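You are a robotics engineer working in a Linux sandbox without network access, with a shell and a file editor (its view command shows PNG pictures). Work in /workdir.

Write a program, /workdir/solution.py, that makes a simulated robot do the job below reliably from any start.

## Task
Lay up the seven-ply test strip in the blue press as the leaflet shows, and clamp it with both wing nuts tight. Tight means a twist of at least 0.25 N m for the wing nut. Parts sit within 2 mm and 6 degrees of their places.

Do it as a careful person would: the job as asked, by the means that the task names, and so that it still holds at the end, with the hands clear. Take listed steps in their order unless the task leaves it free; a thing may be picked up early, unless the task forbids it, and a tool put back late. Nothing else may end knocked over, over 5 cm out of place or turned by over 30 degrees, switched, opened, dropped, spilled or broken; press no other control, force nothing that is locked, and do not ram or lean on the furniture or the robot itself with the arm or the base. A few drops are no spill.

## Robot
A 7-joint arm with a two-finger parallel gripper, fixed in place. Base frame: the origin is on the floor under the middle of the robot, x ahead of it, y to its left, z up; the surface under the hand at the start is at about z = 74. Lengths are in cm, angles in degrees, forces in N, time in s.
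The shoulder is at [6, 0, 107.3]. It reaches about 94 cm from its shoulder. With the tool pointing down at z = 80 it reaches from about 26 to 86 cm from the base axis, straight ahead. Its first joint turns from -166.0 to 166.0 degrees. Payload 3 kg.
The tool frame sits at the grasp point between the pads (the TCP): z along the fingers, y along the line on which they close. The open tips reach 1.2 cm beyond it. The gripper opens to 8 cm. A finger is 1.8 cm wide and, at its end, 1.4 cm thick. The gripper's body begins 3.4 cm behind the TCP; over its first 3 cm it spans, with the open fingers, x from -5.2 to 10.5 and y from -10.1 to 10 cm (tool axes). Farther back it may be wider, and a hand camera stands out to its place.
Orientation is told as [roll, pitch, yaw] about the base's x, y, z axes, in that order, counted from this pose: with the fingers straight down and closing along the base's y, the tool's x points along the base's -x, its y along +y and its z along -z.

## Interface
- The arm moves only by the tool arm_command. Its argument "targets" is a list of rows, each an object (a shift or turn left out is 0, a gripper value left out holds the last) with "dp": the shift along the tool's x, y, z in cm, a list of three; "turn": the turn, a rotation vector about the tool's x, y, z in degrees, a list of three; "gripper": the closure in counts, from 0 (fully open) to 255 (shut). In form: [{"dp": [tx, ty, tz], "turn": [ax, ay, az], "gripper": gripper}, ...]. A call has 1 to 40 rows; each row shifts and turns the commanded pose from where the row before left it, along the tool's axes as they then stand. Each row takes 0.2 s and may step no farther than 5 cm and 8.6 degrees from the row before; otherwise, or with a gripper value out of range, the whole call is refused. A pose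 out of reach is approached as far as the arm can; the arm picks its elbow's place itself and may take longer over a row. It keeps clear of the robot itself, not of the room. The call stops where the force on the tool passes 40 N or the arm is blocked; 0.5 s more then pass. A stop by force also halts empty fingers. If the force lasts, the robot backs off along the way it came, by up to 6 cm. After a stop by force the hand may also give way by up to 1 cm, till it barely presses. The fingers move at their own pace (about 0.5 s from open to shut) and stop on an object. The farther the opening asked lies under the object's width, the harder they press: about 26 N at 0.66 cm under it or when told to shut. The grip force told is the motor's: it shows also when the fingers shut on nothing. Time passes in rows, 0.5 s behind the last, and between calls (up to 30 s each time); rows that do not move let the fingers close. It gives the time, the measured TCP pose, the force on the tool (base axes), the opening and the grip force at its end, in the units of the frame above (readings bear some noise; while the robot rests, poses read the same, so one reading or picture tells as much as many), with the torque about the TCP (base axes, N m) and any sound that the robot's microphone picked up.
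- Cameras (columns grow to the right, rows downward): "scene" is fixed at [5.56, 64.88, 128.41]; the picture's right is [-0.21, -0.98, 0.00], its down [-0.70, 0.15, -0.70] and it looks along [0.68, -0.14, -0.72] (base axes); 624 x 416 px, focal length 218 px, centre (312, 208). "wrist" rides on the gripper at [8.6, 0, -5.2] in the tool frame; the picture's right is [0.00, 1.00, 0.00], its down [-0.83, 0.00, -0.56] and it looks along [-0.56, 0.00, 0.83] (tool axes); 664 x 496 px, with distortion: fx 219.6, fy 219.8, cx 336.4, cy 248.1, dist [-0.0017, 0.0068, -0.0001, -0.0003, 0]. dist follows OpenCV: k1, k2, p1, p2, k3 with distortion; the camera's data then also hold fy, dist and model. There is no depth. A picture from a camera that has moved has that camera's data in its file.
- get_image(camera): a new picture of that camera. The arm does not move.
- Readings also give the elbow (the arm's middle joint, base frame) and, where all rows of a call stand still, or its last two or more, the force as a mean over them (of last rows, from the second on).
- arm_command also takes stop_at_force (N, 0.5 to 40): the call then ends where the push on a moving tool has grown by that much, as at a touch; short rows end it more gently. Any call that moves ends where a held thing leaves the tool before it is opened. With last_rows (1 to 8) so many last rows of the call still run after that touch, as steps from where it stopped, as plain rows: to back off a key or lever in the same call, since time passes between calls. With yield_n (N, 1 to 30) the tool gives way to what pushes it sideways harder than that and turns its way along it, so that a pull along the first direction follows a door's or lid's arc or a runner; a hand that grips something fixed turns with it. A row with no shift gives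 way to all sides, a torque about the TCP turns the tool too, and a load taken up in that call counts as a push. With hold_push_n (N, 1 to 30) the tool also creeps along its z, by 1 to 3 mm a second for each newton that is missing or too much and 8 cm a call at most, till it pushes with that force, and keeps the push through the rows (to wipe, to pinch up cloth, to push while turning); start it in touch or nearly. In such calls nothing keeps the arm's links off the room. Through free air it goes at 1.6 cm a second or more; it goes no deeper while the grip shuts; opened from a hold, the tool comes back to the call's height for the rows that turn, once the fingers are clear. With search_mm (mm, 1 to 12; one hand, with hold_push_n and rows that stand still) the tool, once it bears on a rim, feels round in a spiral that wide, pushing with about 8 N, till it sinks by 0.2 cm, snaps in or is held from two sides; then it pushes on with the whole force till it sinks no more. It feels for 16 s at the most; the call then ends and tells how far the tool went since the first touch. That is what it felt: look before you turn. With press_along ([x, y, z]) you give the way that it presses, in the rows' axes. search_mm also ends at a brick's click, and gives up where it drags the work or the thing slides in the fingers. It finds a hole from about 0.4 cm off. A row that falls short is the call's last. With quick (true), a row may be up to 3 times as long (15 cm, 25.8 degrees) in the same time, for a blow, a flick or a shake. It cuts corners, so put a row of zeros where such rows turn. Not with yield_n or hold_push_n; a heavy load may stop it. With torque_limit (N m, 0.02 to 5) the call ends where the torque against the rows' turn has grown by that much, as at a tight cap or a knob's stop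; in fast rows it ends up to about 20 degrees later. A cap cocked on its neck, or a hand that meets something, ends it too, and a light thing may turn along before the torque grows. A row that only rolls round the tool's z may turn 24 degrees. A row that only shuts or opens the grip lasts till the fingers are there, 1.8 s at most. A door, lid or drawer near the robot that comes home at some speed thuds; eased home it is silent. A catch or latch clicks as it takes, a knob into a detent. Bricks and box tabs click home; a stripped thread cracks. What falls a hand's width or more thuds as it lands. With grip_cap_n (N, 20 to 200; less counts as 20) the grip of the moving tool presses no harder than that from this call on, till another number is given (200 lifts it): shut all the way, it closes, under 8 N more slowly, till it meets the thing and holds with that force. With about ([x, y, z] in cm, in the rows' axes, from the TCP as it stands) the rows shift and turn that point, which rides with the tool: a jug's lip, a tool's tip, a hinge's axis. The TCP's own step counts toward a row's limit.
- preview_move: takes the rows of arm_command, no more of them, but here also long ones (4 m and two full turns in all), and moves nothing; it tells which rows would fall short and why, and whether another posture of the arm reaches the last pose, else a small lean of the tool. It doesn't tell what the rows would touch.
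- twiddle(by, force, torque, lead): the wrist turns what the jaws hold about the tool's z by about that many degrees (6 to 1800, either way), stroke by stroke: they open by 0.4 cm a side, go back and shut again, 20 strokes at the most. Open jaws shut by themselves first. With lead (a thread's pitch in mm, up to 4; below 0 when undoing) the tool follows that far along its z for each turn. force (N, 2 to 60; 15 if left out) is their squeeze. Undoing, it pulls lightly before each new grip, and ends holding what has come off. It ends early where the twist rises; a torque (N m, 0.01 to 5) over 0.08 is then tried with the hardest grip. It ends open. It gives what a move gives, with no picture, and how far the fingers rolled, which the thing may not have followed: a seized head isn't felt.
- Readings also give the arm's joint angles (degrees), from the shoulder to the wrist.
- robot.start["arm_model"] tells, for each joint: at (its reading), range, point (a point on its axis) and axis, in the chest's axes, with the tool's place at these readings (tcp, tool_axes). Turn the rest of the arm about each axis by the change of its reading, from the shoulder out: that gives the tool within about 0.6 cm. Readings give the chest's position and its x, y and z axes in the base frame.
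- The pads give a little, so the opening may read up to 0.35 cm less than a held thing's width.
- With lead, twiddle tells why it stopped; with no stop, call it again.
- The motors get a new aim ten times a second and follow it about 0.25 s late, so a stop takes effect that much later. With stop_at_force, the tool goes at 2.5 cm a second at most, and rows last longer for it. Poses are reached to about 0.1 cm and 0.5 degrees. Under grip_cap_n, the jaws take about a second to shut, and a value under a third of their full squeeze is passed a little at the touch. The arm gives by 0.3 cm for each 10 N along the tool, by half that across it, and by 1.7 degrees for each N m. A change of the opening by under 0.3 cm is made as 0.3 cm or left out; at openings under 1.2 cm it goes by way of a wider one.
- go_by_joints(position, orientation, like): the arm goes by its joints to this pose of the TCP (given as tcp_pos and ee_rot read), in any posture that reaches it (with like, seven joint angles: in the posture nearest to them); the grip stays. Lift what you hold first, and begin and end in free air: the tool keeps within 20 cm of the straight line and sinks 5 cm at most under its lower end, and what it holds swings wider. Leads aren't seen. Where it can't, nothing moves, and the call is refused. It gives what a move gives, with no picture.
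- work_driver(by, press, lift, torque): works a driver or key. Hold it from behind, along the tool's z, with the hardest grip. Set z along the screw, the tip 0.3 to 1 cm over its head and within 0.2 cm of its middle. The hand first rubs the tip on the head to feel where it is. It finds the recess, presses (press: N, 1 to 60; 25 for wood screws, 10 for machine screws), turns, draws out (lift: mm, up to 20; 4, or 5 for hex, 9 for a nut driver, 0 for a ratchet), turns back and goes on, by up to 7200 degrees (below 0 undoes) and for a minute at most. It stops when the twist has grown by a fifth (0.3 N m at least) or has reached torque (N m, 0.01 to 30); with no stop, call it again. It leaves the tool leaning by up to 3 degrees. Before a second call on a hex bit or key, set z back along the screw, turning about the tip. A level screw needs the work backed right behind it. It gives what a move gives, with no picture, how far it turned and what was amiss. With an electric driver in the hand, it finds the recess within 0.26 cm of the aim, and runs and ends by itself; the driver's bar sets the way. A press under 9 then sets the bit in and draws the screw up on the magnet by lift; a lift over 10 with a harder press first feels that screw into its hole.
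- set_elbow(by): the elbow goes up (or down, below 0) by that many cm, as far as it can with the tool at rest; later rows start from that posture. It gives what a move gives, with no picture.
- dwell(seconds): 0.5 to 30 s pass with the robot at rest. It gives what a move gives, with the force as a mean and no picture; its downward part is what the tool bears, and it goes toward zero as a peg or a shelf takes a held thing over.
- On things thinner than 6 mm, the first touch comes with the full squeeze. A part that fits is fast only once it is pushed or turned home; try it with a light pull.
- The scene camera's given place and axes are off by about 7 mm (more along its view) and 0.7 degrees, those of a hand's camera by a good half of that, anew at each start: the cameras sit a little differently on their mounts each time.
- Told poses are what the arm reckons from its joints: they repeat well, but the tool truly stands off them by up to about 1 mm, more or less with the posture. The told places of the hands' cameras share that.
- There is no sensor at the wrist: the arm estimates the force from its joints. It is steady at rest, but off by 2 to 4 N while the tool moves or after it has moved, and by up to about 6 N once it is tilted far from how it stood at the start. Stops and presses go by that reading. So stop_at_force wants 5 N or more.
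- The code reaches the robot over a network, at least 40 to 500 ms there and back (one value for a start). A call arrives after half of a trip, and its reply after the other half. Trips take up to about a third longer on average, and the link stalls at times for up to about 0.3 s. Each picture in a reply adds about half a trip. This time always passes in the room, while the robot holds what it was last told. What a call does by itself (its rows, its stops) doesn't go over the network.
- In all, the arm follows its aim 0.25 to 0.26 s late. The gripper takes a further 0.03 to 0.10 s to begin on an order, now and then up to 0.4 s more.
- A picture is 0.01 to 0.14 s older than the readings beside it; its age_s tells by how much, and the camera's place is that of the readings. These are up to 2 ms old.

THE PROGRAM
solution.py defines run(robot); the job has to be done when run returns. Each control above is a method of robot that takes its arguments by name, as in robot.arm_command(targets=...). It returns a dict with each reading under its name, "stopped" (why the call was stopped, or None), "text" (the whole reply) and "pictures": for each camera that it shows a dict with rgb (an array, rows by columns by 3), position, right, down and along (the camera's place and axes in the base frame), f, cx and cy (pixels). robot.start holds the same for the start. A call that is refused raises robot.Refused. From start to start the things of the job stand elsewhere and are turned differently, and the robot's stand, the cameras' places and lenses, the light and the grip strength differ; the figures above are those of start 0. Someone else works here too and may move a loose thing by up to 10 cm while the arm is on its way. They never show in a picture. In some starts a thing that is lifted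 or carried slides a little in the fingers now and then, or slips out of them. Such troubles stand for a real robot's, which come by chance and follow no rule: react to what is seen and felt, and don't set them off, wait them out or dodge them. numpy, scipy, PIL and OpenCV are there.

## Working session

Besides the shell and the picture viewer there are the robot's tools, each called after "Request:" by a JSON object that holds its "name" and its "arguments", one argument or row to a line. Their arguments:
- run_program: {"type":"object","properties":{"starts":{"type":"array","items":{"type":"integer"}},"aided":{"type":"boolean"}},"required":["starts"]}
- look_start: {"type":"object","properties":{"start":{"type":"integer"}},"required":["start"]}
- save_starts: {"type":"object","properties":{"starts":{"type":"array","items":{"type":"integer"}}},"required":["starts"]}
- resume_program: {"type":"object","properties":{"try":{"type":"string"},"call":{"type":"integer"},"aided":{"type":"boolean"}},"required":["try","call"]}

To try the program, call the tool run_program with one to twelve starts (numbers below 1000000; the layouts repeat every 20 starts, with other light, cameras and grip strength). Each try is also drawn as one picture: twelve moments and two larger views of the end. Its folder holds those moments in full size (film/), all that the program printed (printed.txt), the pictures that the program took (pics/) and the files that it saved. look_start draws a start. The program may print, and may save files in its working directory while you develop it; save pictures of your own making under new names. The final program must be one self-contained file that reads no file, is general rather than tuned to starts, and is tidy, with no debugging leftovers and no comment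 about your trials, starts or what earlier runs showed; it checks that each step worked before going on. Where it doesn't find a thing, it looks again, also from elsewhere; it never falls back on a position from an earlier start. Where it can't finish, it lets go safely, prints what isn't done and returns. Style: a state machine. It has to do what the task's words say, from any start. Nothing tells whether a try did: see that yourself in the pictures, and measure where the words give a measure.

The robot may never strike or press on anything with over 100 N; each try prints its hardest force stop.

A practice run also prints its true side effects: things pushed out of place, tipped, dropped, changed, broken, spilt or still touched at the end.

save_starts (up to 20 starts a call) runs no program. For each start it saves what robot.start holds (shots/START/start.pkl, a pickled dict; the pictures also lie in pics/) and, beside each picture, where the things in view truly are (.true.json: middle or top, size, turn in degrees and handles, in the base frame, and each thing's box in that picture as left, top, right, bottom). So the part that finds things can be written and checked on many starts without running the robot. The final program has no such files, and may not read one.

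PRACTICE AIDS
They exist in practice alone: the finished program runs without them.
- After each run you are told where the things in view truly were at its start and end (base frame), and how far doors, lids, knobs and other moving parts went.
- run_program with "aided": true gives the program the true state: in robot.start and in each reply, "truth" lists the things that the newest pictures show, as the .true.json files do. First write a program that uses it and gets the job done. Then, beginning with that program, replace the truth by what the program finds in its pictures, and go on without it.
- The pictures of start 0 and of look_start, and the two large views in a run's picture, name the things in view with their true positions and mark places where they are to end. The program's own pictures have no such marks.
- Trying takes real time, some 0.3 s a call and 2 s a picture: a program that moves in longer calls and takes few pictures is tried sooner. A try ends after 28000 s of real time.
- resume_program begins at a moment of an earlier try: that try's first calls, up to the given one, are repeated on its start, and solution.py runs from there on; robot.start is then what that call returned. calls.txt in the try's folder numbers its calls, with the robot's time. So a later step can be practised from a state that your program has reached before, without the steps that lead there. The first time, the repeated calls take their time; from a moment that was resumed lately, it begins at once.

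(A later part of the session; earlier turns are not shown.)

```bash
cd /workdir && wc -l src/*.py && cat src/c_arm.py
```

```text
  157 src/a_head.py
  378 src/b_vision.py
  203 src/c_arm.py
  149 src/d_bench.py
  225 src/e_plan.py
  599 src/f_job.py
   71 src/z_debug.py
 1782 total
# ---------------------------------------------------------------- the arm

CRUISE, STRETCH = TABLE + 13.6, 71.5


def hover(tool, height=CRUISE):
    return shift(z=height - tool[2, 3]) @ tool


class Trouble(Exception):
    """A step did not go as it should."""


class Arm:
    """The robot's controls, its kinematics and the pose that it was last told to take."""

    def __init__(self, robot):
        self.robot, self.eye = robot, Eye()
        model = robot.start['arm_model']
        chest = np.array(robot.start['chest position'], float)
        self.rest, self.limits = np.array(model['at'], float), np.array(model['range'], float)
        self.pivots = np.array(model['point'], float) + chest
        self.axes = np.array(model['axis'], float) / norm(model['axis'], axis=1, keepdims=True)
        self.rest_tool = shift(*(chest + model['tcp']))
        self.rest_tool[:3, :3] = Rotation.from_matrix(np.transpose(model['tool_axes'])).as_matrix()
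        self.shoulder, self.wrist = self.pivots[0], apply(inv(self.rest_tool), self.pivots[5])
        self.read(robot.start)
        self.aim = self.tool

    def read(self, reply):
        self.reply = reply
        self.tool = shift(*reply['tcp_pos']) @ tool_turn(*reply['ee_rot'])
        self.joints = np.array(reply['joint angles'], float)
        self.opening, self.stopped = reply['gripper_width'], reply['stopped']

    def forward(self, joints):
        """The tool's pose, and each joint's pivot and axis."""
        pose, pivots, axes = np.eye(4), [], []
        for pivot, axis, change in zip(self.pivots, self.axes, joints - self.rest):
            pivots.append(pose[:3, :3] @ pivot + pose[:3, 3])
            axes.append(pose[:3, :3] @ axis)
            link = turn(*(axis * change))
            link[:3, 3] = pivot - link[:3, :3] @ pivot
            pose = pose @ link
        return pose @ self.rest_tool, np.array(pivots), np.array(axes)

    def solve(self, target, like=None):
        """Joint angles for a pose inside the limits, with the elbow up or like given ones; None if there are none."""
        shoulder = apply(inv(target), self.shoulder)
        if np.hypot(norm(shoulder[:2]) - norm(self.wrist[:2]), shoulder[2] - self.wrist[2]) > STRETCH:
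            return None
        azimuth = heading(apply(target, (0, 0, self.wrist[2])) - self.shoulder)
        joints = np.array([azimuth, 15, 0, 115, 0, 55, azimuth - heading(target[:3, 1]) + 90] if like is None else like)
        free = [0, 1, 3, 4, 5, 6]
        for _ in range(40):
            tool, pivots, axes = self.forward(joints)
            error = np.r_[target[:3, 3] - tool[:3, 3], 30 * np.radians(twist_of(target @ inv(tool))[3:])]
            if norm(error) < 0.02:
                joints[6] = (joints[6] + 225) % 360 - 225
                inside = (joints > self.limits[:, 0] + 2.5) & (joints < self.limits[:, 1] - 2.5)
                return joints if inside.all() and joints[3] > 40 else None
            slopes = np.vstack([np.cross(axes, tool[:3, 3] - pivots).T, 30 * axes.T])[:, free]
            step = np.degrees(np.linalg.solve(slopes.T @ slopes + 2 * np.eye(6), slopes.T @ error))
            joints[free] += step * min(1, 25 / abs(step).max())
        return None

    def over(self, tool):
        """The pose at cruising height over this one, or farther out where the arm would fold too far."""
        outward = tool[:2, 3] - self.shoulder[:2]
        for distance in (0, 3, 6, 9):
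            high = hover(shift(*(outward / norm(outward) * distance)) @ tool)
            if self.solve(high) is not None:
                return high
        return None

    def posture(self, tool):
        """Joint angles for a pose that can be reached by a straight way from above; else None."""
        low = self.solve(tool)
        high = None if low is None else self.over(tool)
        return low if high is not None and abs(low - self.solve(high)).max() < 50 else None

    def polar(self, azimuth, radius, height):
        return shift(*self.shoulder[:2], height) @ turn(z=azimuth) @ shift(radius)

    def look(self):
        return View(self.eye, self.robot.get_image(camera='wrist')['pictures']['wrist'], self.tool, self.opening)

    def command(self, rows, target, **options):
        self.read(self.robot.arm_command(targets=rows, **options))
        self.aim = self.tool if self.stopped or 'hold_push_n' in options else target

    def check_arrival(self):
        """After a move through free air, go on from where the tool is if that is not where it was sent."""
        if differs(self.aim, self.tool, 0.2, 1.2):
            self.aim = self.tool
        if self.stopped:
            raise Trouble('the move was stopped: %s' % self.stopped)

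    def rows(self, targets, step=3.0, swing=8.0):
        """Rows that take the tool in straight lines through the targets; each makes good the rounding of the last."""
        rows, start, pose = [], self.aim, self.aim
        for target in targets:
            twist = twist_of(inv(start) @ target)
            count = int(max(1, np.ceil(norm(twist[:3]) / step), np.ceil(norm(twist[3:]) / swing - 0.01)))
            for k in range(1, count + 1):
                row = twist_of(inv(pose) @ start @ pose_of(twist * k / count))
                row = np.r_[row[:3].round(2), row[3:].round(1)]
                rows.append({'dp': row[:3].tolist(), 'turn': row[3:].tolist()})
                pose = pose @ pose_of(row)
            start = target
        return rows

    def glide(self, *targets, step=3.0, swing=8.0, **options):
        """Move in straight lines; tells whether the call ran to its end."""
        self.command(self.rows(targets, step, swing), targets[-1], **options)
        return not self.stopped

    def move(self, *targets, **options):
        self.glide(*targets, **options)
        self.check_arrival()

    def swing(self, joints):
        target = self.forward(joints)[0]
        angles = Rotation.from_matrix((target @ DOWN)[:3, :3]).as_euler('xyz', degrees=True)
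        self.read(self.robot.go_by_joints(position=target[:3, 3].tolist(), orientation=angles.tolist(),
                                          like=joints.tolist()))
        self.aim = target
        self.check_arrival()

    def settle(self, target, slack=0.035, angle=0.15):
        """The arm ignores tiny steps, so come at the target anew until it reads right."""
        for _ in range(5):
            error = inv(target) @ self.tool
            askew = norm(twist_of(target @ error @ inv(target))[3:] * (0.3, 0.3, 1)) > angle
            if not askew and apart(self.tool, target) <= slack:
                return
            self.move(shift(z=0.3) @ target @ turn(z=1.4 * askew), target)

    def feel(self):
        """Bear down lightly and feel round for a hole."""
        self.command([{}] * 3, self.aim, hold_push_n=8, search_mm=4, press_along=(-self.aim[2, :3]).tolist())

    def open_to(self, width):
        self.command([{'gripper': int(np.clip(255 * (1 - width / 8), 0, 255))}], self.aim)


# ---------------------------------------------------------------- keeping clear

BODY = np.vstack([lattice(np.linspace(-3.3, 3.3, 7), np.linspace(-10.2, 10.2, 19), [-3.3]),
                  lattice([-5.2, 3.3], np.linspace(-10.2, 10.2, 19), [-4.4, -6.4, -8, -10]),
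                  lattice(np.linspace(-3.3, 3.3, 5), [-10.2, 10.2], [-6, -10, -18]),
                  lattice(np.linspace(4.5, 9.7, 6), np.linspace(-3, 3, 6), [-5.0]),
                  lattice([6, 8.5, 10.8], [-3, -1, 1, 3], [-6.6, -8.5])]
                 + [circle(14) * 5.6 - (0, 0, back) for back in (12, 16, 20, 25, 30)])


@lru_cache(256)
def finger_points(opening):
    rings = [lattice(np.linspace(-half, half, 4), opening / 2 + np.linspace(inner, outer, 4), [z])
             for z, half, inner, outer in ((1.2, 0.9, 0, 1.4), (0.2, 0.9, 0, 1.45), (-0.8, 0.95, 0, 1.6),
                                           (-1.7, 1.0, 0.15, 2.1), (-2.6, 1.05, 0.3, 2.6))]
    return np.vstack(rings + [ring * (1, -1, 1) for ring in rings])


def tip_depth(tool, opening=0.0):
    """How far the lowest corner of the fingertips lies under the TCP."""
    return -(lattice((-0.9, 0.9), (-opening / 2, opening / 2), [1.2]) @ tool[2, :3]).min()


def post(pose, length, width, top=0.0):
    """A box that stands under the pose and reaches down through the bench."""
    return pose @ shift(z=top - 10), (length / 2, width / 2, 10)


class Obstacles:
    """The bench top and boxes on it."""

    def __init__(self, boxes=()):
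        self.frames = np.array([inv(pose) for pose, _ in boxes]).reshape(-1, 4, 4)
        self.halves = np.array([half for _, half in boxes], float).reshape(-1, 3)

    def distances(self, points, within=5.0):
        """Each point's distance from the nearest box; below zero inside one."""
        middle = points.mean(0)
        bounds = norm(np.maximum(abs(self.frames[:, :3] @ np.r_[middle, 1]) - self.halves, 0), axis=1)
        near = bounds < norm(points - middle, axis=1).max() + within
        frames = self.frames[near]
        beyond = abs(frames[:, :3, :3] @ points.T + frames[:, :3, 3:]) - self.halves[near, :, None]
        return (norm(np.maximum(beyond, 0), axis=1) + np.minimum(beyond.max(1), 0)).min(0, initial=within)

    def gap(self, points):
        return min(self.distances(points).min(), points[:, 2].min() - TABLE)

    def room(self, tool, opening, lift=0.0):
        """The room round the hand, whose body is to keep a little farther off than its fingers."""
        return min(self.gap(apply(shift(z=lift) @ tool, finger_points(opening))), self.gap(apply(tool, BODY)) - 0.3)

    def grip_room(self, tool, opening, width):
        """The room for a grip, in which the fingertips may come close to what is under them."""
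        if any(self.gap(apply(tool, finger_points(span))) < 0.02 for span in (opening, width - 0.1)):
            return -1.0
        return self.room(tool, opening, 0.45)
```

```bash
cd /workdir && cat src/e_plan.py
```

```text
# ---------------------------------------------------------------- planning grips and ways

Step = namedtuple('Step', 'name kind x base')
# hold: the tool's pose in the part's frame.  width: what the shut fingers should then span.
Grip = namedtuple('Grip', 'hold opening width')
LEANS = (0, -8, 8, -16, 16, -24, 24, -32, 32, 40, 48)


def recipe():
    """The leaflet's steps: each part's place along the press and the height that it rests on."""
    steps, base = [], 0.0
    for ply, kind in enumerate((FACE, BAND, CORE, BAND, CORE, BAND, FACE, PLATE, BEAM, WASHER, NUT), 1):
        places = {BAND: (7.06, 0.06, -7.06), WASHER: (STUD_X, -STUD_X), NUT: (STUD_X, -STUD_X)}.get(kind, (0.0,))
        for number, x in enumerate(places, 1):
            name = kind.name + (' %d' % number) * (len(places) > 1) + (' of ply %d' % ply) * (ply <= 7)
            steps.append(Step(name, kind, x, base))
        base += kind.size[2]
    return steps


def edge_grips(part):
    """Ways to take a flat part by its edges, each with its cost."""
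    kind = part.kind
    length, width, thickness = kind.size
    offsets = {BAND: (0, 0.8, -0.8, 1.6, -1.6, 2.4, -2.4), WASHER: (0,),
               BEAM: (-4.6, -5.6, -3, -1.5, 0, 1.5, 5, -8, 8)}.get(kind, (-1.5, 0, 1.3, 5.6, 6.6, -5.6, 7.6, -7.6, 3.5, -3.5, 9.2, -9.2))
    depths = {PLATE: (0.85, 0.4), BEAM: (1.9, 1.1)}.get(kind, (thickness + 0.55, thickness + 0.2, thickness - 0.08))
    ways = [(0, yaw, width) for yaw in range(0, 360, 20 if kind is WASHER else 180)]
    ways += [(2, yaw, length) for yaw in (90, 270) if kind is BAND]
    for (cost, yaw, span), pitch, roll in product(ways, LEANS[:-1], (0, -6, 6, -12, 12)):
        lean = tool_turn(roll, pitch)
        reach = tip_depth(lean) - span / 2 * abs(np.tan(np.radians(roll)))
        for (rank, offset), (shallow, depth), spare in product(enumerate(offsets), enumerate(depths), (1.4, 0.7)):
            if span + spare <= 8 and (span == width or abs(offset) < 2):
                yield (cost + 0.5 * rank + 1.2 * shallow + (spare < 1) + 0.1 * abs(pitch) + 0.5 * abs(roll),
                       Grip(turn(z=yaw) @ shift(offset, 0, reach - depth) @ lean, span + spare, span))


def nut_grips(nut):
    """Ways to take a wing nut: by its wing tips, by its hub or by one wing."""
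    if tilt(nut.pose) < 20:
        for (cost, yaw, width), flip, pitch in product(((0, 90, NUT_SPAN), (1, 0, 2 * HUB_RADIUS)), (0, 180), LEANS[:7]):
            yield cost + 0.1 * abs(pitch), Grip(shift(z=1.6) @ tool_turn(0, pitch, yaw + flip), width + 1.4, width)
        return
    ways = [(0.0, (0, 0, 1.7), (1, 0, 0), NUT_SPAN, (0, 10, -10, 20, -20)),
            (0.5, (0, 0, 0.75), (0, 0, 1), 1.4, (0, 12, -12, 24, -24))]
    ways += [(1.0, (side * 1.8, 0, 1.45), (0.67 * side, 0, -0.74), 1.4, (0, 10, -10)) for side in (1, -1)]
    hub, *wings = solids(NUT)
    skin = np.vstack([hub] + [np.linspace(wing, np.roll(wing, 2, 0), 8).reshape(-1, 3) for wing in wings])
    for cost, centre, closing, width, skews in ways:
        x, y, z = apply(nut.pose, centre)
        for skew, flip, pitch, extra, spare in product(skews, (90, 270), LEANS, (0, 0.4), (1.5, 0.9)):
            lean = tool_turn(0, pitch, heading(nut.pose[:3, :3] @ closing) + flip + skew)
            tool = shift(x, y, max(z - 0.87 + extra, TABLE + 0.08) + tip_depth(lean)) @ lean
            hold = inv(nut.pose) @ tool
            along, across, depth = apply(inv(hold), skin).T
            between = across[(abs(along) < 1.05) & (depth < 1.3)]
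            if len(between) > 8:
                span, middle = np.ptp(between), (between.min() + between.max()) / 2
                yield (cost + 0.1 * abs(skew) + 0.02 * abs(pitch) + 3 * extra + (spare < 1) + 2 * max(span - width - 0.3, 0),
                       Grip(hold @ shift(0, middle), span + spare, (span + width) / 2))


def letting_go(kind, goal, held):
    """The tool's pose for opening: the part just over its goal, the fingertips clear of what it rests on."""
    tool = goal @ inv(held)
    sole = apply(goal, np.vstack(solids(kind)))[:, 2].min()
    return shift(z=0.1 + max(0.0, sole - tool[2, 3] + tip_depth(tool, kind.size[1]))) @ tool


class Planner:
    """Chooses grips, places to put things down and ways that keep the hand clear."""

    def __init__(self, arm, bench):
        self.arm, self.bench = arm, bench

    def seat(self, step):
        """The pose in which the step's part is to end."""
        return self.bench.press.pose @ shift(step.x, 0, step.base + (0 if step.kind is NUT else step.kind.size[2]))

    def easiest(self, goals, part, grip, favourite=None):
        """The goal at which the hand has room and the arm is most at ease; None if there is none."""
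        obstacles, options = self.bench.obstacles(part), []
        favourite = self.arm.joints[6] if favourite is None else favourite
        for goal in goals:
            tool = letting_go(part.kind, goal, inv(grip.hold))
            room = obstacles.room(tool, grip.width + 1.0, 0.45)
            joints = self.arm.posture(tool) if room > 0.12 else None
            if joints is not None:
                options.append(((abs(joints[6] - favourite) + abs(joints[4])) / 400 - min(room, 0.3), goal))
        return min(options, key=lambda option: option[0])[1] if options else None

    def seating(self, part, step, grip):
        """The pose in the press to which the part can be brought with this grip; else None."""
        fingers, closing = grip.hold[:3, 2], grip.hold[:3, 1]
        if part.kind is not step.kind or abs(closing[2]) > 0.13 or part.kind is NUT and fingers[2] > -0.985:
            return None
        flips = range(0, 360, 30 if part.kind in (WASHER, NUT) else 180)
        return self.easiest([self.seat(step) @ turn(z=flip) for flip in flips], part, grip,
                            -185 if part.kind is NUT else None)

    @staticmethod
    def resting(nut, grip):
        """How a nut so held can be set on the bench: upright enough to stand, else flat on its hub, else as it is."""
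        axis = np.cross(grip.hold[:3, 2], (0, 0, -1))
        poses = [turn(*(slant * axis / (norm(axis) + 1e-9))) for slant in range(0, 23, 2)]
        poses += [turn(x=np.copysign(90, -grip.hold[1, 2])), shift(*-nut.pose[:3, 3]) @ nut.pose]
        for pose in poses:
            pose = shift(z=TABLE - apply(pose, np.vstack(solids(NUT)))[:, 2].min()) @ pose
            if Obstacles().grip_room(pose @ grip.hold, grip.opening, grip.width) > 0.12:
                break
        return pose

    def parking(self, part, grip):
        """A pose aside for the part: a nut on the bare bench, any other on a vacant place of its rack."""
        if part.kind is not NUT:
            others = self.bench.obstacles(part)
            homes = [shift(z=part.kind.size[2] - home.kind.size[2]) @ home.pose for home in self.bench.homes
                     if home.kind.size[:2] == part.kind.size[:2] and home.pose[2, 3] > TABLE + 1.5 or home.kind is BEAM is part.kind]
            homes = [home for home in homes if others.gap(apply(shift(z=0.25) @ home, solids(part.kind)[0])) > 0.05]
            flips = range(0, 360, 30 if part.kind is WASHER else 180)
            return self.easiest([home @ turn(z=flip) for home, flip in product(homes, flips)], part, grip)
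        pose = self.resting(part, grip)
        for x, y, _ in self.bench.free_places(part):
            goal = self.easiest([shift(x, y) @ turn(z=yaw) @ pose for yaw in range(0, 360, 20)], part, grip, -45)
            if goal is not None:
                return goal
        return None

    def sequel(self, part, step, grip):
        """The cost of what follows a grip: nothing if the part can go straight to its seat."""
        if self.seating(part, step, grip) is not None:
            return 0
        slant = tilt(self.resting(part, grip)) if part.kind is NUT else 90
        return 5 + slant / 6 if slant < 30 else 11 + max(slant - 95, 0) / 5

    def best_grip(self, part, step, spoilt=(), margin=0.05):
        """The cheapest grip that has room and is unlike those that failed; None if there is none."""
        obstacles = self.bench.obstacles(part)
        best, least = None, np.inf
        floor = 5 * (part.kind is not step.kind or part.kind is NUT and tilt(part.pose) > 20)
        for cost, grip in sorted((nut_grips if part.kind is NUT else edge_grips)(part), key=lambda option: option[0]):
            if cost + floor >= least:
                break
            tool = part.pose @ grip.hold
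            room = obstacles.grip_room(tool, grip.opening, grip.width)
            cost += 6 * max(0.5 - room, 0) + 2 * sum(not differs(tool, other, 0.7, 7) for other in spoilt)
            joints = self.arm.posture(tool) if room > margin and cost + floor < least else None
            if joints is not None:
                cost += abs(joints[6] + 45) / 600
                cost += self.sequel(part, step, grip) if cost + floor < least else np.inf
                if cost < least:
                    best, least = grip, cost
        log('grip', part.kind.name, round(least, 2), best and (twist_of(part.pose @ best.hold @ DOWN), best.opening))  #D
        return best

    def pressing(self, part, slide):
        """A pose in which the shut fingers can bear on a flat part all through a slide; None if there is none."""
        obstacles, options = self.bench.obstacles(part), []
        for pitch, yaw in product((0, 16, -16, 28, -28, 40), range(0, 360, 30)):
            lean = tool_turn(0, pitch, heading(part.pose[:3, 0]) + yaw)
            tool = shift(*part.middle) @ shift(z=tip_depth(lean)) @ lean
            poses = [shift(*(share * slide)) @ tool for share in (0, 0.5, 1)]
            room = min(obstacles.room(pose, 0.0, 0.3) for pose in poses)
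            if room > 0.3 and all(self.arm.posture(pose) is not None for pose in poses):
                options.append((abs(pitch) / 40 - min(room, 1.0) + abs(self.arm.posture(tool)[6] + 45) / 400, tool))
        return min(options, key=lambda option: option[0])[1] if options else None

    def sliding(self, part, step):
        """The shortest slide after which a flat part that lies too far off or hemmed in can be taken; else None."""
        obstacles, pose = self.bench.obstacles(part), part.pose
        sole = apply(shift(z=0.15 - part.kind.size[2]) @ pose, outline(part.kind)[0] * (1, 1, 0))
        on_rack = sole[:, 2].min() > TABLE + 0.6
        for distance, way in product((1.2, 2.5, 4.5, 7, 10), circle(4 if on_rack else 12)):
            slide = pose[:3, :3] @ way * distance
            if (on_rack and abs(way[1]) * distance > 1.3
                    or min(obstacles.gap(sole + share * slide) for share in (0.3, 0.6, 1)) < 0.03):
                continue
            part.pose = shift(*slide) @ pose
            grip = self.best_grip(part, step, margin=0.25)
            part.pose = pose
            if grip and self.pressing(part, slide) is not None:
                return slide
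        return None

    def route(self, start, goal, obstacles, load, depth=4):
        """Postures between which the arm can go by its joints without touching anything; None if none are found."""
        arm = self.arm

        def room(tool):
            return min(obstacles.room(tool, arm.opening), obstacles.gap(apply(tool, load)))

        count = int(abs(goal - start).max() / 6 + abs(goal - start)[0] / 2) + 2
        path = [arm.forward(joints)[0] for joints in np.linspace(start, goal, count)]
        ends = path[0], path[-1]
        lowest = min(end[2, 3] for end in ends)
        needed = min(1.2, min(map(room, ends)) - 0.15)
        sag = lowest - min(tool[2, 3] for tool in path)
        bow = norm(path[count // 2][:3, 3] - (ends[0] + ends[1])[:3, 3] / 2)
        if sag < 3 and bow < 17 and all(room(tool) > needed for tool in path[1:-1]):
            return [goal]
        halfway = (start + goal) / 2
        middle = arm.forward(halfway)[0]
        outward = middle[:2, 3] - arm.shoulder[:2]
        for inward, up in ((0, 0), (0, 3), (-5, 2), (5, 2), (10, 3), (16, 5), (24, 8)) if depth else ():
            via = hover(shift(*(-inward * outward / norm(outward))) @ middle, max(lowest, CRUISE) + up)
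            joints = arm.solve(via, halfway)
            if joints is not None and room(via) > 3.5:
                first = self.route(start, joints, obstacles, load, depth - 1)
                second = first and self.route(joints, goal, obstacles, load, depth - 1)
                return second and first + second
        return None

    def way(self, goal, obstacles, load):
        """A route from where the arm is, if need be one that begins and ends with a rise; None if there is none."""
        arm = self.arm
        route = self.route(arm.joints, goal, obstacles, load)
        for lift in (4, 9, 16):
            ends = [arm.solve(shift(z=lift) @ arm.forward(joints)[0], joints) for joints in (arm.joints, goal)]
            if not route and all(end is not None for end in ends):
                high = self.route(*ends, obstacles, load)
                route = high and ends[:1] + high + [goal]
        return route
```

```bash
cd /workdir && sed -n 1,310p src/f_job.py
```

```text
# ---------------------------------------------------------------- the job

SETBACKS, STROKES = 14, 70
ENTRY, TWIST = 0.4, 0.55
# Fingers that stand FORK apart meet a nut's wings at CONTACT degrees from their line.
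FORK, CONTACT, PLAY = 3.2, 32, 33


class Job:
    """The state machine: each state is a method that returns the next one."""

    def __init__(self, robot):
        self.robot, self.arm = robot, Arm(robot)
        self.bench = Bench(self.arm.shoulder)
        self.planner = Planner(self.arm, self.bench)
        self.steps, self.views = recipe(), []
        self.part = self.grip = self.goal = self.slide = None
        self.holding = self.refuted = False
        self.leads, self.spoilt = [], []
        self.setbacks = self.refusals = self.firm = self.strokes = 0
        self.nut = None

    def run(self, state=None):
        state = state or self.survey
        while state:
            self.mark(state)  #D
            try:
                state = state()
            except (Trouble, self.robot.Refused) as trouble:
                log('TROUBLE', trouble)  #D
                self.setbacks += 1
                if state in (self.give_up, self.finish):
                    return
                state = self.recover if self.setbacks <= SETBACKS else self.give_up

    @property
    def step(self):
        return self.steps[min(len(self.bench.laid), len(self.steps) - 1)]

    @property
    def held(self):
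        """The held part's pose in the tool frame."""
        return inv(self.grip.hold)

    @property
    def butting(self):
        """The way in which the step's crossband is slid home."""
        return np.sign(self.step.x) * self.bench.press.pose[:3, 0]

    # -- getting about

    def reach(self, target):
        """Go to a pose through free air; tells whether there was a way."""
        goal = None if target is None else self.arm.solve(target)
        load = apply(self.held, np.vstack(solids(self.part.kind))) if self.holding else np.zeros((1, 3))
        obstacles = self.bench.obstacles(self.part if self.holding else None)
        way = goal is not None and self.planner.way(goal, obstacles, load)
        for joints in way or ():
            self.arm.swing(joints)
        return bool(way)

    def travel(self, target):
        if not self.reach(target):
            raise Trouble('there is no clear way')

    def rise(self):
        arm = self.arm
        if arm.aim[2, 3] < CRUISE - 0.5:
            high = arm.over(arm.aim)
            arm.move(shift(z=min(1.2, CRUISE - arm.aim[2, 3])) @ arm.aim, hover(arm.aim) if high is None else high, step=2.2)

    def look_from(self, target):
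        """A picture from this pose; none where the hand cannot go."""
        return [self.arm.look()] if self.bench.obstacles().room(target, 8) > 1.5 and self.reach(target) else []

    def look_round(self, place, height):
        """Pictures of a place from several sides, leaning where it is far, near or hemmed in."""
        arm, views = self.arm, []
        azimuth = heading(place - arm.shoulder)
        for yaw in np.array((-80, 0, 80) if arm.joints[6] > -45 else (80, 0, -80)) + (0, 30, -30)[self.setbacks % 3]:
            for inward, lean in ((0, 0), (4, 10), (-6, -10), (9, 20), (-12, -15), (15, 25)):
                spot = shift(*place[:2], TABLE + height) @ turn(z=azimuth) @ shift(-inward) @ turn(y=-lean)
                seen = self.look_from(spot @ tool_turn(yaw=yaw))
                views += seen
                if seen:
                    break
        return views

    # -- states: finding out where things are

    def survey(self):
        """Sweep the bench from above until the press is found."""
        arm, bench = self.arm, self.bench
        arm.open_to(8)
        sweep = (-35, -6, 23, 52, 80)
        for azimuths in (sweep[::-1] if arm.joints[0] > 23 else sweep, (105, 60, 15, -30, -60, -90)):
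            for azimuth in azimuths:
                self.views += self.look_from(arm.polar(azimuth, 55, TABLE + 29) @ tool_turn(pitch=18))
            arm.eye.balance(self.views)
            found = bench.spot(self.views, [PRESS])
            if found:
                bench.press = press = found[0]
                if press.pose[:2, 1] @ (press.pose[:2, 3] - arm.shoulder[:2]) > 0:
                    press.pose = press.pose @ turn(z=180)
                bench.leaflet = spot_leaflet(self.views, press)
                bench.note(bench.spot(self.views, (FACE, CORE, BAND, PLATE, BEAM)))
                return self.calibrate
        raise Trouble('the press is not in sight')

    def calibrate(self):
        """Look at the press from all round, to learn both its place and the camera's true seat."""
        bench, press, close = self.bench, self.bench.press, []
        for x, y, height, pitch, yaw in ((-9, 0, 12, 0, 180), (7, 0, 17, 0, 180), (-9, -2, 19, 12, -90), (9, -2, 19, 12, -90),
                                         (0, 4, 13, -25, -90), (9, 0, 12, 0, 0), (-7, 0, 17, 0, 0)):
            close += self.look_from(press.pose @ shift(x, y, height) @ tool_turn(0, pitch, yaw))
        marks = [press] + bench.waiting
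        for thing in marks:
            thing.pose = level(thing.pose, TABLE + thing.kind.top)
        refine(marks, self.views + close, ON_BENCH, calibrate=True)
        log('seat', twist_of(self.arm.eye.seat), 'press', twist_of(press.pose), press.dbg)  #D
        bench.waiting = [thing for thing in bench.waiting if thing.confirmed]
        refine([press], close, ON_BENCH, (3, 2, 2))
        log('press', twist_of(press.pose), press.dbg)  #D
        if press.score < 0.5:
            raise Trouble('the press cannot be measured')
        press.pose = level(press.pose, TABLE + PRESS.top)
        self.views += close
        if bench.leaflet:
            bench.leaflet = remeasure(bench.leaflet, self.views, (1, 1, 1, 0.3, 1, 2), (14, 10, 8, 6, 4, 3, 2))
            log('leaflet', twist_of(inv(press.pose) @ bench.leaflet.pose), bench.leaflet.dbg)  #D
        return self.sound_bed

    def sound(self, x, height):
        """Touch what lies in the press with the shut fingers; tells by how much it stands over this height."""
        arm, obstacles = self.arm, self.bench.obstacles()
        tools = [self.bench.press.pose @ shift(x, 0, height + 1.2) @ tool_turn(yaw=yaw) for yaw in (0, 180)]
        ways = [(abs(joints[6] - arm.joints[6]), tool) for tool in tools for joints in [arm.posture(tool)]
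                if joints is not None and obstacles.gap(apply(tool, BODY)) > 0.5]
        if not ways:
            raise Trouble('the press is out of reach')
        tool = min(ways, key=lambda way: way[0])[1]
        self.travel(arm.over(tool))
        arm.open_to(0)
        arm.move(hover(tool, self.bench.press.pose[2, 3] + GUIDE_TOP + 3.2))
        if arm.glide(shift(z=0.7) @ tool, step=0.4, stop_at_force=9):
            arm.glide(shift(z=-0.8) @ tool, step=0.06, stop_at_force=7)
        error = arm.tool[2, 3] - tool[2, 3]
        log('sound', round(error, 2))  #D
        self.rise()
        return error

    def sound_bed(self):
        """Touch the empty press bed to learn its height."""
        error = self.sound(0, 0)
        if abs(error) > 0.4:
            raise Trouble('the press bed is not where it was seen')
        self.bench.press.pose = shift(z=error) @ self.bench.press.pose
        return self.take_stock

    def scan(self, fallen):
        """Look from more places while any part is missing."""
        arm, bench = self.arm, self.bench
        middle = heading(bench.press.pose[:3, 3] - arm.shoulder)
        for azimuth, radius in ((32, 70), (48, 62), (-32, 70), (0, 62), (20, 38), (-20, 38), (65, 55), (-50, 55)):
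            if bench.missing():
                place = arm.polar(middle + azimuth, radius, TABLE + 23)
                views = self.look_from(place @ tool_turn(pitch=12))
                if fallen:
                    views += self.look_from(place @ tool_turn(yaw=90))
                bench.note(bench.spot(views, bench.missing(), fallen=fallen))
                self.views += views

    def take_stock(self):
        bench = self.bench
        bench.note(bench.spot(self.views, bench.missing()))
        self.scan(fallen=False)
        bench.note(filter(bench.bears_washer, bench.spot(self.views, [BOARD])))
        bench.furnish()
        log('stock', [(t.kind.name[:5], t.middle.round(1).tolist()) for t in bench.waiting])  #D
        return self.choose

    def search(self):
        """Look round the places where something went amiss, then all over, until no part is missing."""
        bench = self.bench
        self.arm.open_to(8)
        for place in self.leads:
            views = self.look_round(place, 18)
            near = [thing for thing in bench.waiting if thing.kind is not BOARD and norm(thing.middle - place) < 16]
            doubtful = [thing for thing in near if not remeasure(thing, views, ON_BENCH).confirmed]
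            bench.waiting = [thing for thing in bench.waiting if thing not in doubtful]
            if bench.missing():
                bench.note(bench.spot(views, bench.missing(), place, fallen=True))
            bench.waiting += [thing for thing in doubtful if thing is not self.part and thing.kind in bench.missing()]
            if not bench.missing():
                break
        self.leads = []
        if self.step.kind in bench.missing():
            self.scan(fallen=True)
        return self.choose

    # -- states: taking a part

    def agenda(self):
        """The parts to deal with next: what fell into the press, nuts that the beam would hem in, the step's own."""
        bench, kind = self.bench, self.step.kind
        parts = [thing for thing in bench.waiting if thing.astray and bench.in_press(thing)]
        if parts:
            return sorted(parts, key=lambda thing: -thing.middle[2])
        if kind is BEAM:
            parts = [thing for thing in bench.waiting if thing.kind is NUT and bench.from_studs(thing.middle) < 13
                      and not thing.shifted]
        return parts + sorted((thing for thing in bench.waiting if thing.kind is kind),
                              key=lambda thing: (not thing.astray, tilt(thing.pose) > 20, norm(thing.middle[:2])))

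    def choose(self):
        """Pick the part to take next, and a grip for it."""
        if len(self.bench.laid) == len(self.steps):
            return self.tighten
        if self.setbacks > SETBACKS:
            return self.give_up
        if self.step.kind is NUT and STOP: return None  #D
        for self.part in self.agenda():
            if self.seated() and self.part.kind in (BEAM, WASHER, NUT):
                return self.tick_off
            if self.seated() and not self.refuted:
                return self.inspect
            if self.part.kind is NUT and not self.part.examined:
                return self.examine
            self.grip = self.planner.best_grip(self.part, self.step, self.spoilt)
            if self.grip:
                return self.approach
        for self.part in self.agenda():
            if self.part.kind is not NUT and tilt(self.part.pose) < 3 and not self.bench.in_press(self.part):
                self.slide = self.planner.sliding(self.part, self.step)
                if self.slide is not None:
                    return self.drag
        raise Trouble('no %s can be taken' % self.step.kind.name)

    def drag(self):
        """Bear on the part with the shut fingers and slide it to where it can be taken."""
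        arm, part = self.arm, self.part
        tool = self.planner.pressing(part, self.slide)
        self.travel(arm.over(tool))
        arm.open_to(8)
        planned = part.pose
        self.locate([arm.look()], ON_BENCH, (8, 6, 4, 3, 2, 2))
        if differs(planned, part.pose, 0.5, 4):
            return self.choose
        arm.open_to(0)
        arm.move(shift(z=1.0) @ tool)
        arm.glide(shift(z=-0.5) @ tool, step=0.1, stop_at_force=7)
        start = arm.tool
        arm.glide(shift(*self.slide) @ arm.aim, step=0.3, hold_push_n=8, press_along=(-arm.aim[2, :3]).tolist())
        part.pose = shift(*(arm.tool - start)[:2, 3]) @ part.pose
        self.setbacks += 1
        self.rise()
        return self.choose

    def examine(self):
        """Find out from close by how a nut lies."""
        self.arm.open_to(8)
        nut = fit_nut(self.look_round(self.part.middle, 12.5), self.part.middle)
        log('nut', twist_of(nut.pose), 'tilt', tilt(nut.pose), nut.middle, nut.score)  #D
        if not nut.confirmed:
            raise Trouble('the nut is not where it was')
        self.part.pose, self.part.examined = nut.pose, True
        return self.choose

    def approach(self):
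        """Go over the part, and measure it from there and from closer by."""
        arm, part, planned = self.arm, self.part, self.part.pose
        self.travel(arm.over(part.pose @ self.grip.hold))
        arm.open_to(self.grip.opening)
        views = [arm.look()]
        self.locate(views, ON_BENCH * (1, 1, 5, 3, 3, 1), (8, 6, 4, 3, 2, 2))
        if differs(planned, part.pose, 0.8, 8):
            return self.choose
        arm.move(shift(z=3.5) @ part.pose @ self.grip.hold)
        self.locate(views + [arm.look()], ANYHOW, (5, 3, 2, 2))
        return self.grasp

    def locate(self, views, freedom, reaches):
        """Correct the part's pose from the pictures; one that lies nearly flat is taken to lie flat."""
        part = self.part
        seen = remeasure(part, views, (0.15, 0.15, 0.15, 1, 1, 1) if part.kind is NUT else freedom, reaches)
        log('locate', twist_of(seen.pose), seen.score, getattr(seen, 'dbg', ''))  #D
        if not seen.confirmed and not (part.astray and seen.score > 0.5):
            raise Trouble('the %s is not where it was' % part.kind.name)
        part.pose = seen.pose
        if tilt(part.pose) < (8 if part.kind is NUT else 2):
            height, thickness = part.pose[2, 3], part.kind.size[2] * (part.kind is not NUT)
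            usual = TABLE + thickness, self.bench.press.pose[2, 3] + self.step.base + thickness
            likeliest = usual[self.bench.in_press(part)]
            part.pose = level(part.pose, likeliest if abs(height - likeliest) < 0.2 else height)

    def grasp(self):
        arm, part = self.arm, self.part
        target = part.pose @ self.grip.hold
        target = hover(target, max(target[2, 3], TABLE + 0.05 + tip_depth(target, self.grip.opening)))
        self.spoilt.append(target)
        arm.glide(shift(z=0.8) @ target, target, step=1.0, stop_at_force=9)
        if arm.tool[2, 3] > target[2, 3] + 0.2:
            raise Trouble('something is in the way of the fingers')
        arm.open_to(0)
        if abs(arm.opening - self.grip.width + 0.12) > (0.8 if part.kind is NUT else 0.35):
            arm.open_to(self.grip.opening)
            raise Trouble('the grip missed the %s' % part.kind.name)
        held = inv(arm.tool) @ part.pose
        held[1, 3] = self.held[1, 3]
```

```bash
cd /workdir && sed -n 310,600p src/f_job.py
```

```text
        held[1, 3] = self.held[1, 3]
        self.grip = Grip(inv(held), self.grip.opening, arm.opening + 0.12)
        self.holding, self.refuted, self.refusals = True, False, 0
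        self.rise()
        return self.carry

    def measure_held(self):
        """Check that the part is still held, and see how far it has slid between the pads."""
        arm, kind = self.arm, self.part.kind
        if abs(arm.opening - self.grip.width) > 0.6:
            raise Trouble('the %s has slipped' % kind.name)
        seen = fit_held(Thing(kind, arm.tool @ self.held), arm.look())
        change = twist_of(inv(arm.tool) @ seen.pose @ self.grip.hold)
        log('in hand', change, round(seen.score, 2), getattr(seen, 'dbg', ''))  #D
        if seen.confirmed:
            change[[1, 3, 5]] *= kind is NUT
            self.grip = self.grip._replace(hold=self.grip.hold @ inv(pose_of(change)))

    def carry(self):
        """Bring the part over its seat, or over a place aside if it cannot be seated as it is held."""
        planner, part = self.planner, self.part
        if part.kind is NUT:
            self.measure_held()
        for _ in range(3):
            seat = planner.seating(part, self.step, self.grip) if self.refusals < 3 else None
            self.goal = planner.parking(part, self.grip) if seat is None else seat
            if self.goal is None:
                raise Trouble('there is no place for the %s' % part.kind.name)
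            hold = self.grip.hold
            self.travel(self.arm.over(self.goal @ hold))
            self.measure_held()
            if not differs(hold, self.grip.hold, 0.25, 8 if part.kind is NUT else 3):
                break
        if seat is None:
            return self.park
        return {BEAM: self.mount, WASHER: self.mount, NUT: self.start_thread}.get(part.kind, self.lay)

    # -- states: putting it down

    def park(self):
        arm, part = self.arm, self.part
        tool = letting_go(part.kind, self.goal, self.held)
        arm.move(shift(z=2) @ tool)
        arm.glide(shift(z=-0.1) @ tool, step=0.5, stop_at_force=8)
        part.pose, part.examined, part.shifted = arm.tool @ self.held, False, True
        self.setbacks += 1
        self.let_go()
        if part.kind is not NUT:
            part.pose = self.goal
        return self.choose

    def let_go(self):
        self.arm.open_to(self.grip.width + 1.0)
        self.holding = False
        self.rise()

    def lay(self):
        """Lower a ply or the plate between the guides and let it go just over the stack."""
        arm, step = self.arm, self.step
        tool = letting_go(step.kind, self.goal, self.held)
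        if step.kind is BAND:
            tool = shift(*(-ENTRY * self.butting)) @ tool
            if step.x < 0:
                tool = hover(tool, max(tool[2, 3], (self.goal @ self.grip.hold)[2, 3] + BAND.size[2] + 0.15))
        above = shift(z=GUIDE_TOP + 0.5 - step.base) @ tool
        arm.move(above)
        arm.settle(above, 0.06, 0.4 if step.kind is BAND else 0.15)
        arm.glide(tool, step=0.5, stop_at_force=14)
        log('let go', twist_of(inv(self.bench.press.pose) @ arm.tool @ self.held))  #D
        if arm.tool[2, 3] > tool[2, 3] + 0.2:
            raise Trouble('the %s does not go in' % step.name)
        return self.butt if step.kind is BAND else self.release

    def butt(self):
        """Let a crossband down onto the stack and slide it up to the stop or its neighbour."""
        arm = self.arm
        if self.step.x < 0:
            arm.glide(shift(*(2 * ENTRY * self.butting)) @ arm.aim, step=0.1, stop_at_force=7)
            log('at stop', twist_of(inv(self.bench.press.pose) @ arm.tool @ self.held))  #D
        arm.open_to(self.grip.width + 0.4)
        self.holding = False
        low = hover(arm.aim, self.goal[2, 3] - BAND.size[2] + 0.1 + tip_depth(arm.aim, BAND.size[1]))
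        if arm.aim[2, 3] > low[2, 3] + 0.05:
            arm.move(low)
        arm.open_to(0)
        arm.glide(shift(*(2 * ENTRY * self.butting)) @ arm.aim, step=0.1, stop_at_force=8)
        log('butted', twist_of(inv(self.bench.press.pose) @ arm.tool @ self.held))  #D
        return self.release

    def over_stud(self):
        """Bring the part's hole onto the tip of the stud, feeling for it if need be; gives the final tool pose."""
        arm, step = self.arm, self.step
        tool = letting_go(step.kind, self.goal, self.held)
        above = shift(z=STUD_TOP + 0.5 - step.base) @ self.goal @ self.grip.hold
        arm.move(above)
        arm.settle(above, 0.04, 0.12 if step.kind is BEAM else 1.0)
        return tool

    def mount(self):
        """Slide the beam or a washer down over the studs."""
        arm, tool = self.arm, self.over_stud()
        for _ in range(2):
            if not arm.glide(hover(arm.aim, tool[2, 3]), step=0.4, stop_at_force=9) and arm.tool[2, 3] > tool[2, 3] + 0.3:
                arm.feel()
        log('let go', twist_of(inv(self.bench.press.pose) @ arm.tool @ self.held))  #D
        if arm.tool[2, 3] > tool[2, 3] + 0.3:
            raise Trouble('the %s does not go over the stud' % self.step.name)
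        return self.release

    def start_thread(self):
        """Set the nut on the stud's tip, turn it under a light push, and try it with a light pull."""
        arm, nut, stud = self.arm, self.part, self.planner.seat(self.step)
        self.over_stud()
        if arm.glide(shift(z=-1.3) @ arm.aim, step=0.1, stop_at_force=7):
            raise Trouble('the nut has missed the stud')
        log('touch', twist_of(inv(stud) @ arm.tool @ self.held))  #D
        if self.refusals:
            arm.feel()
        arm.glide(*(screwed(arm.aim, stud, angle) for angle in np.arange(7.5, 271, 7.5)), hold_push_n=5)
        log('first', twist_of(inv(stud) @ arm.tool @ self.held))  #D
        yaw = heading((arm.tool @ self.held)[:3, 0])
        if arm.glide(shift(z=0.7) @ arm.aim, step=0.05, stop_at_force=10):
            raise Trouble('the thread has not caught')
        log('pulled', twist_of(inv(stud) @ arm.tool @ self.held))  #D
        nut.pose = shift(*stud[:2, 3], self.bench.press.pose[2, 3] + STUD_TOP - 0.75 * PITCH) @ turn(z=yaw)
        self.let_go()
        return self.tick_off

    def release(self):
        self.part.pose, self.part.astray = self.goal, True
        self.let_go()
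        return self.inspect

    def seated(self):
        """Whether the part looks to be in the step's place."""
        kind = self.step.kind
        if self.part.kind is not kind:
            return False
        offset = inv(self.planner.seat(self.step)) @ self.part.pose
        if kind is NUT:
            return self.part.examined and norm(offset[:2, 3]) < 0.3 and abs(offset[2, 3]) < 1.1 and tilt(offset) < 6
        askew = 0 if kind is WASHER else abs((heading(offset[:3, 0]) + 90) % 180 - 90)
        heights = apply(offset, outline(kind)[0] * (1, 1, 0))[:, 2]
        return norm(offset[:2, 3]) < 0.5 and abs(heights).max() < 0.5 and askew < 3

    def inspect(self):
        """Look whether a part is on its stud, or feel whether it lies flat on the stack; a crossband at its joint."""
        step = self.step
        if step.kind in (BEAM, WASHER):
            seen = remeasure(self.part, [self.arm.look()], ON_BENCH * (0.2, 0.2, 3, 3, 3, 0.2), (5, 4, 3, 2, 2))
            log('placed', step.name, twist_of(inv(self.goal) @ seen.pose), seen.dbg)  #D
            self.part.pose = seen.pose
            self.refuted = seen.score < 0.5 or not self.seated()
        else:
            x = step.x + 2.3 * (step.kind is BAND and step.x < 1)
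            self.refuted = abs(self.sound(x, step.base + step.kind.size[2])) > 0.17
        if self.refuted:
            raise Trouble('the %s does not lie right' % step.name)
        return self.tick_off

    def tick_off(self):
        self.bench.waiting.remove(self.part)
        self.part.examined = False
        if self.part.kind is not NUT:
            self.part.pose = self.planner.seat(self.step)
        self.bench.laid.append(self.part)
        self.part, self.spoilt, self.setbacks, self.refuted = None, [], 0, False
        return self.choose

    # -- states: clamping

    def straddle(self, nut):
        """The pose in which the fingers stand beside a threaded nut's wings, and how far the wrist can turn on."""
        tools = [nut.pose @ shift(z=1.9) @ tool_turn(yaw=yaw + CONTACT + PLAY) for yaw in (90, 270)]
        ways = [(115 - joints[6], tool) for tool in tools for joints in [self.arm.posture(tool)] if joints is not None]
        if not ways:
            raise Trouble('a nut is out of reach')
        return max(ways, key=lambda way: way[0])

    def bears_twist(self, nut):
        """Push on by small steps; the twist shows both in the torque and in how far the wrist gives."""
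        arm = self.arm
        for _ in range(8):
            arm.glide(screwed(arm.aim, nut.pose, 2.5))
            torque, give = arm.reply['wrist_torque'][2], twist_of(inv(arm.tool) @ arm.aim)[5]
            log('proof', torque, round(give / 1.7, 2))  #D
            if (torque + give / 1.7) / 2 > TWIST:
                return True
        return False

    def drive(self, nut, angle, pace):
        """Turn a threaded nut with the fingers' sides; tells how far it went and whether it resisted."""
        arm = self.arm
        self.travel(arm.over(self.straddle(nut)[1]))
        if abs(arm.opening - FORK) > 0.2:
            arm.open_to(FORK)
        if not nut.examined:
            seen = remeasure(nut, [arm.look()], (0.05, 0.05, 0.1, 0.5, 0.5, 15))
            log('threaded', twist_of(inv(nut.pose) @ seen.pose), seen.score)  #D
            if seen.confirmed:
                nut.pose = nut.pose @ turn(z=twist_of(inv(nut.pose) @ seen.pose)[5])
        room, tool = self.straddle(nut)
        if differs(arm.aim, arm.over(tool), 0.5, 20):
            self.travel(arm.over(tool))
        nut.examined = arm.glide(hover(tool, tool[2, 3] + 2.2), tool, step=1.0, stop_at_force=12)
        if not nut.examined:
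            raise Trouble('the fingers have landed on a wing')
        sweep = min(angle + PLAY, room)
        stops = [screwed(tool, nut.pose, sweep * share) for share in (0.5, 1)]
        resisted = not arm.glide(*stops, swing=pace, torque_limit=TWIST + 0.1) and self.bears_twist(nut)
        turned = max(0, (heading(tool[:3, 0]) - heading(arm.tool[:3, 0]) + 30) % 360 - 30 - PLAY)
        nut.pose = screwed(nut.pose, nut.pose, turned)
        log('stroke', round(turned), arm.reply['wrist_torque'][2], resisted, nut.pose[2, 3] - self.bench.press.pose[2, 3])  #D
        eased = arm.aim @ turn(z=-12)
        arm.move(eased, hover(eased))
        return turned, resisted

    def tighten(self):
        """Bring the two nuts down by turns, so that the beam stays level, until neither will go farther."""
        nuts = self.bench.laid[-2:]
        nut = self.nut = nuts[self.nut is nuts[0]]
        height = nut.pose[2, 3] - self.planner.seat(self.step)[2, 3]
        self.strokes += 1
        if self.strokes > STROKES:
            return self.give_up
        if height < -0.6:
            return self.lose_nut
        turned, resisted = self.drive(nut, 180, 8) if height > 0.2 else self.drive(nut, 110, 3.6)
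        if resisted and height > 0.5:
            raise Trouble('a nut jams on its stud')
        self.firm = self.firm + 1 if resisted and turned < 20 else 0
        return self.finish if self.firm == 2 else self.tighten

    def lose_nut(self):
        """A nut that turns without end is not on its stud: its step is to be done again."""
        place = self.bench.laid.index(self.nut)
        self.steps.append(self.steps.pop(place))
        self.leads, self.strokes = [self.bench.laid.pop(place).middle], 0
        return self.search

    # -- states: setbacks and the end

    def recover(self):
        """Draw back; go on with a part that is still held, else look for it."""
        arm, part = self.arm, self.part
        if not self.bench.homes:
            self.bench, self.views = Bench(arm.shoulder), []
            self.planner.bench = self.bench
            return self.survey
        arm.read(self.robot.dwell(seconds=0.5))
        if self.holding and arm.opening > 0.3:
            self.grip = self.grip._replace(width=arm.opening + 0.12)
            self.refusals += 1
            self.rise()
            return self.carry
        if self.holding:
            here, there = arm.tool[:3, 3], part.middle
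            self.leads = list(np.linspace(here, there, int(norm(here[:2] - there[:2]) / 18) + 1 + (norm(here[:2] - there[:2]) > 8)))
        elif part:
            self.leads = [part.middle]
        self.holding = False
        if part in self.bench.waiting:
            self.bench.waiting.remove(part)
        self.rise()
        return self.search

    def give_up(self):
        """Tell what is left to do, and put down what is held."""
        arm, left = self.arm, [step.name for step in self.steps[len(self.bench.laid):]]
        print('Not done: %s.' % ', '.join(left + ['tightening the nuts']))
        if self.holding:
            with suppress(Trouble, self.robot.Refused):
                self.rise()
                goal = self.planner.parking(self.part, self.grip)
                self.travel(None if goal is None else arm.over(goal @ self.grip.hold))
            arm.glide(hover(arm.aim, TABLE + 1.2), step=0.8, stop_at_force=8)
            self.let_go()
        return self.finish

    def finish(self):
        """Take the hand well clear of the work."""
        arm = self.arm
        self.rise()
        arm.open_to(8)
        arm.move(shift(z=8) @ arm.aim)
        return None


def run(robot):
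    Job(robot).run()
```

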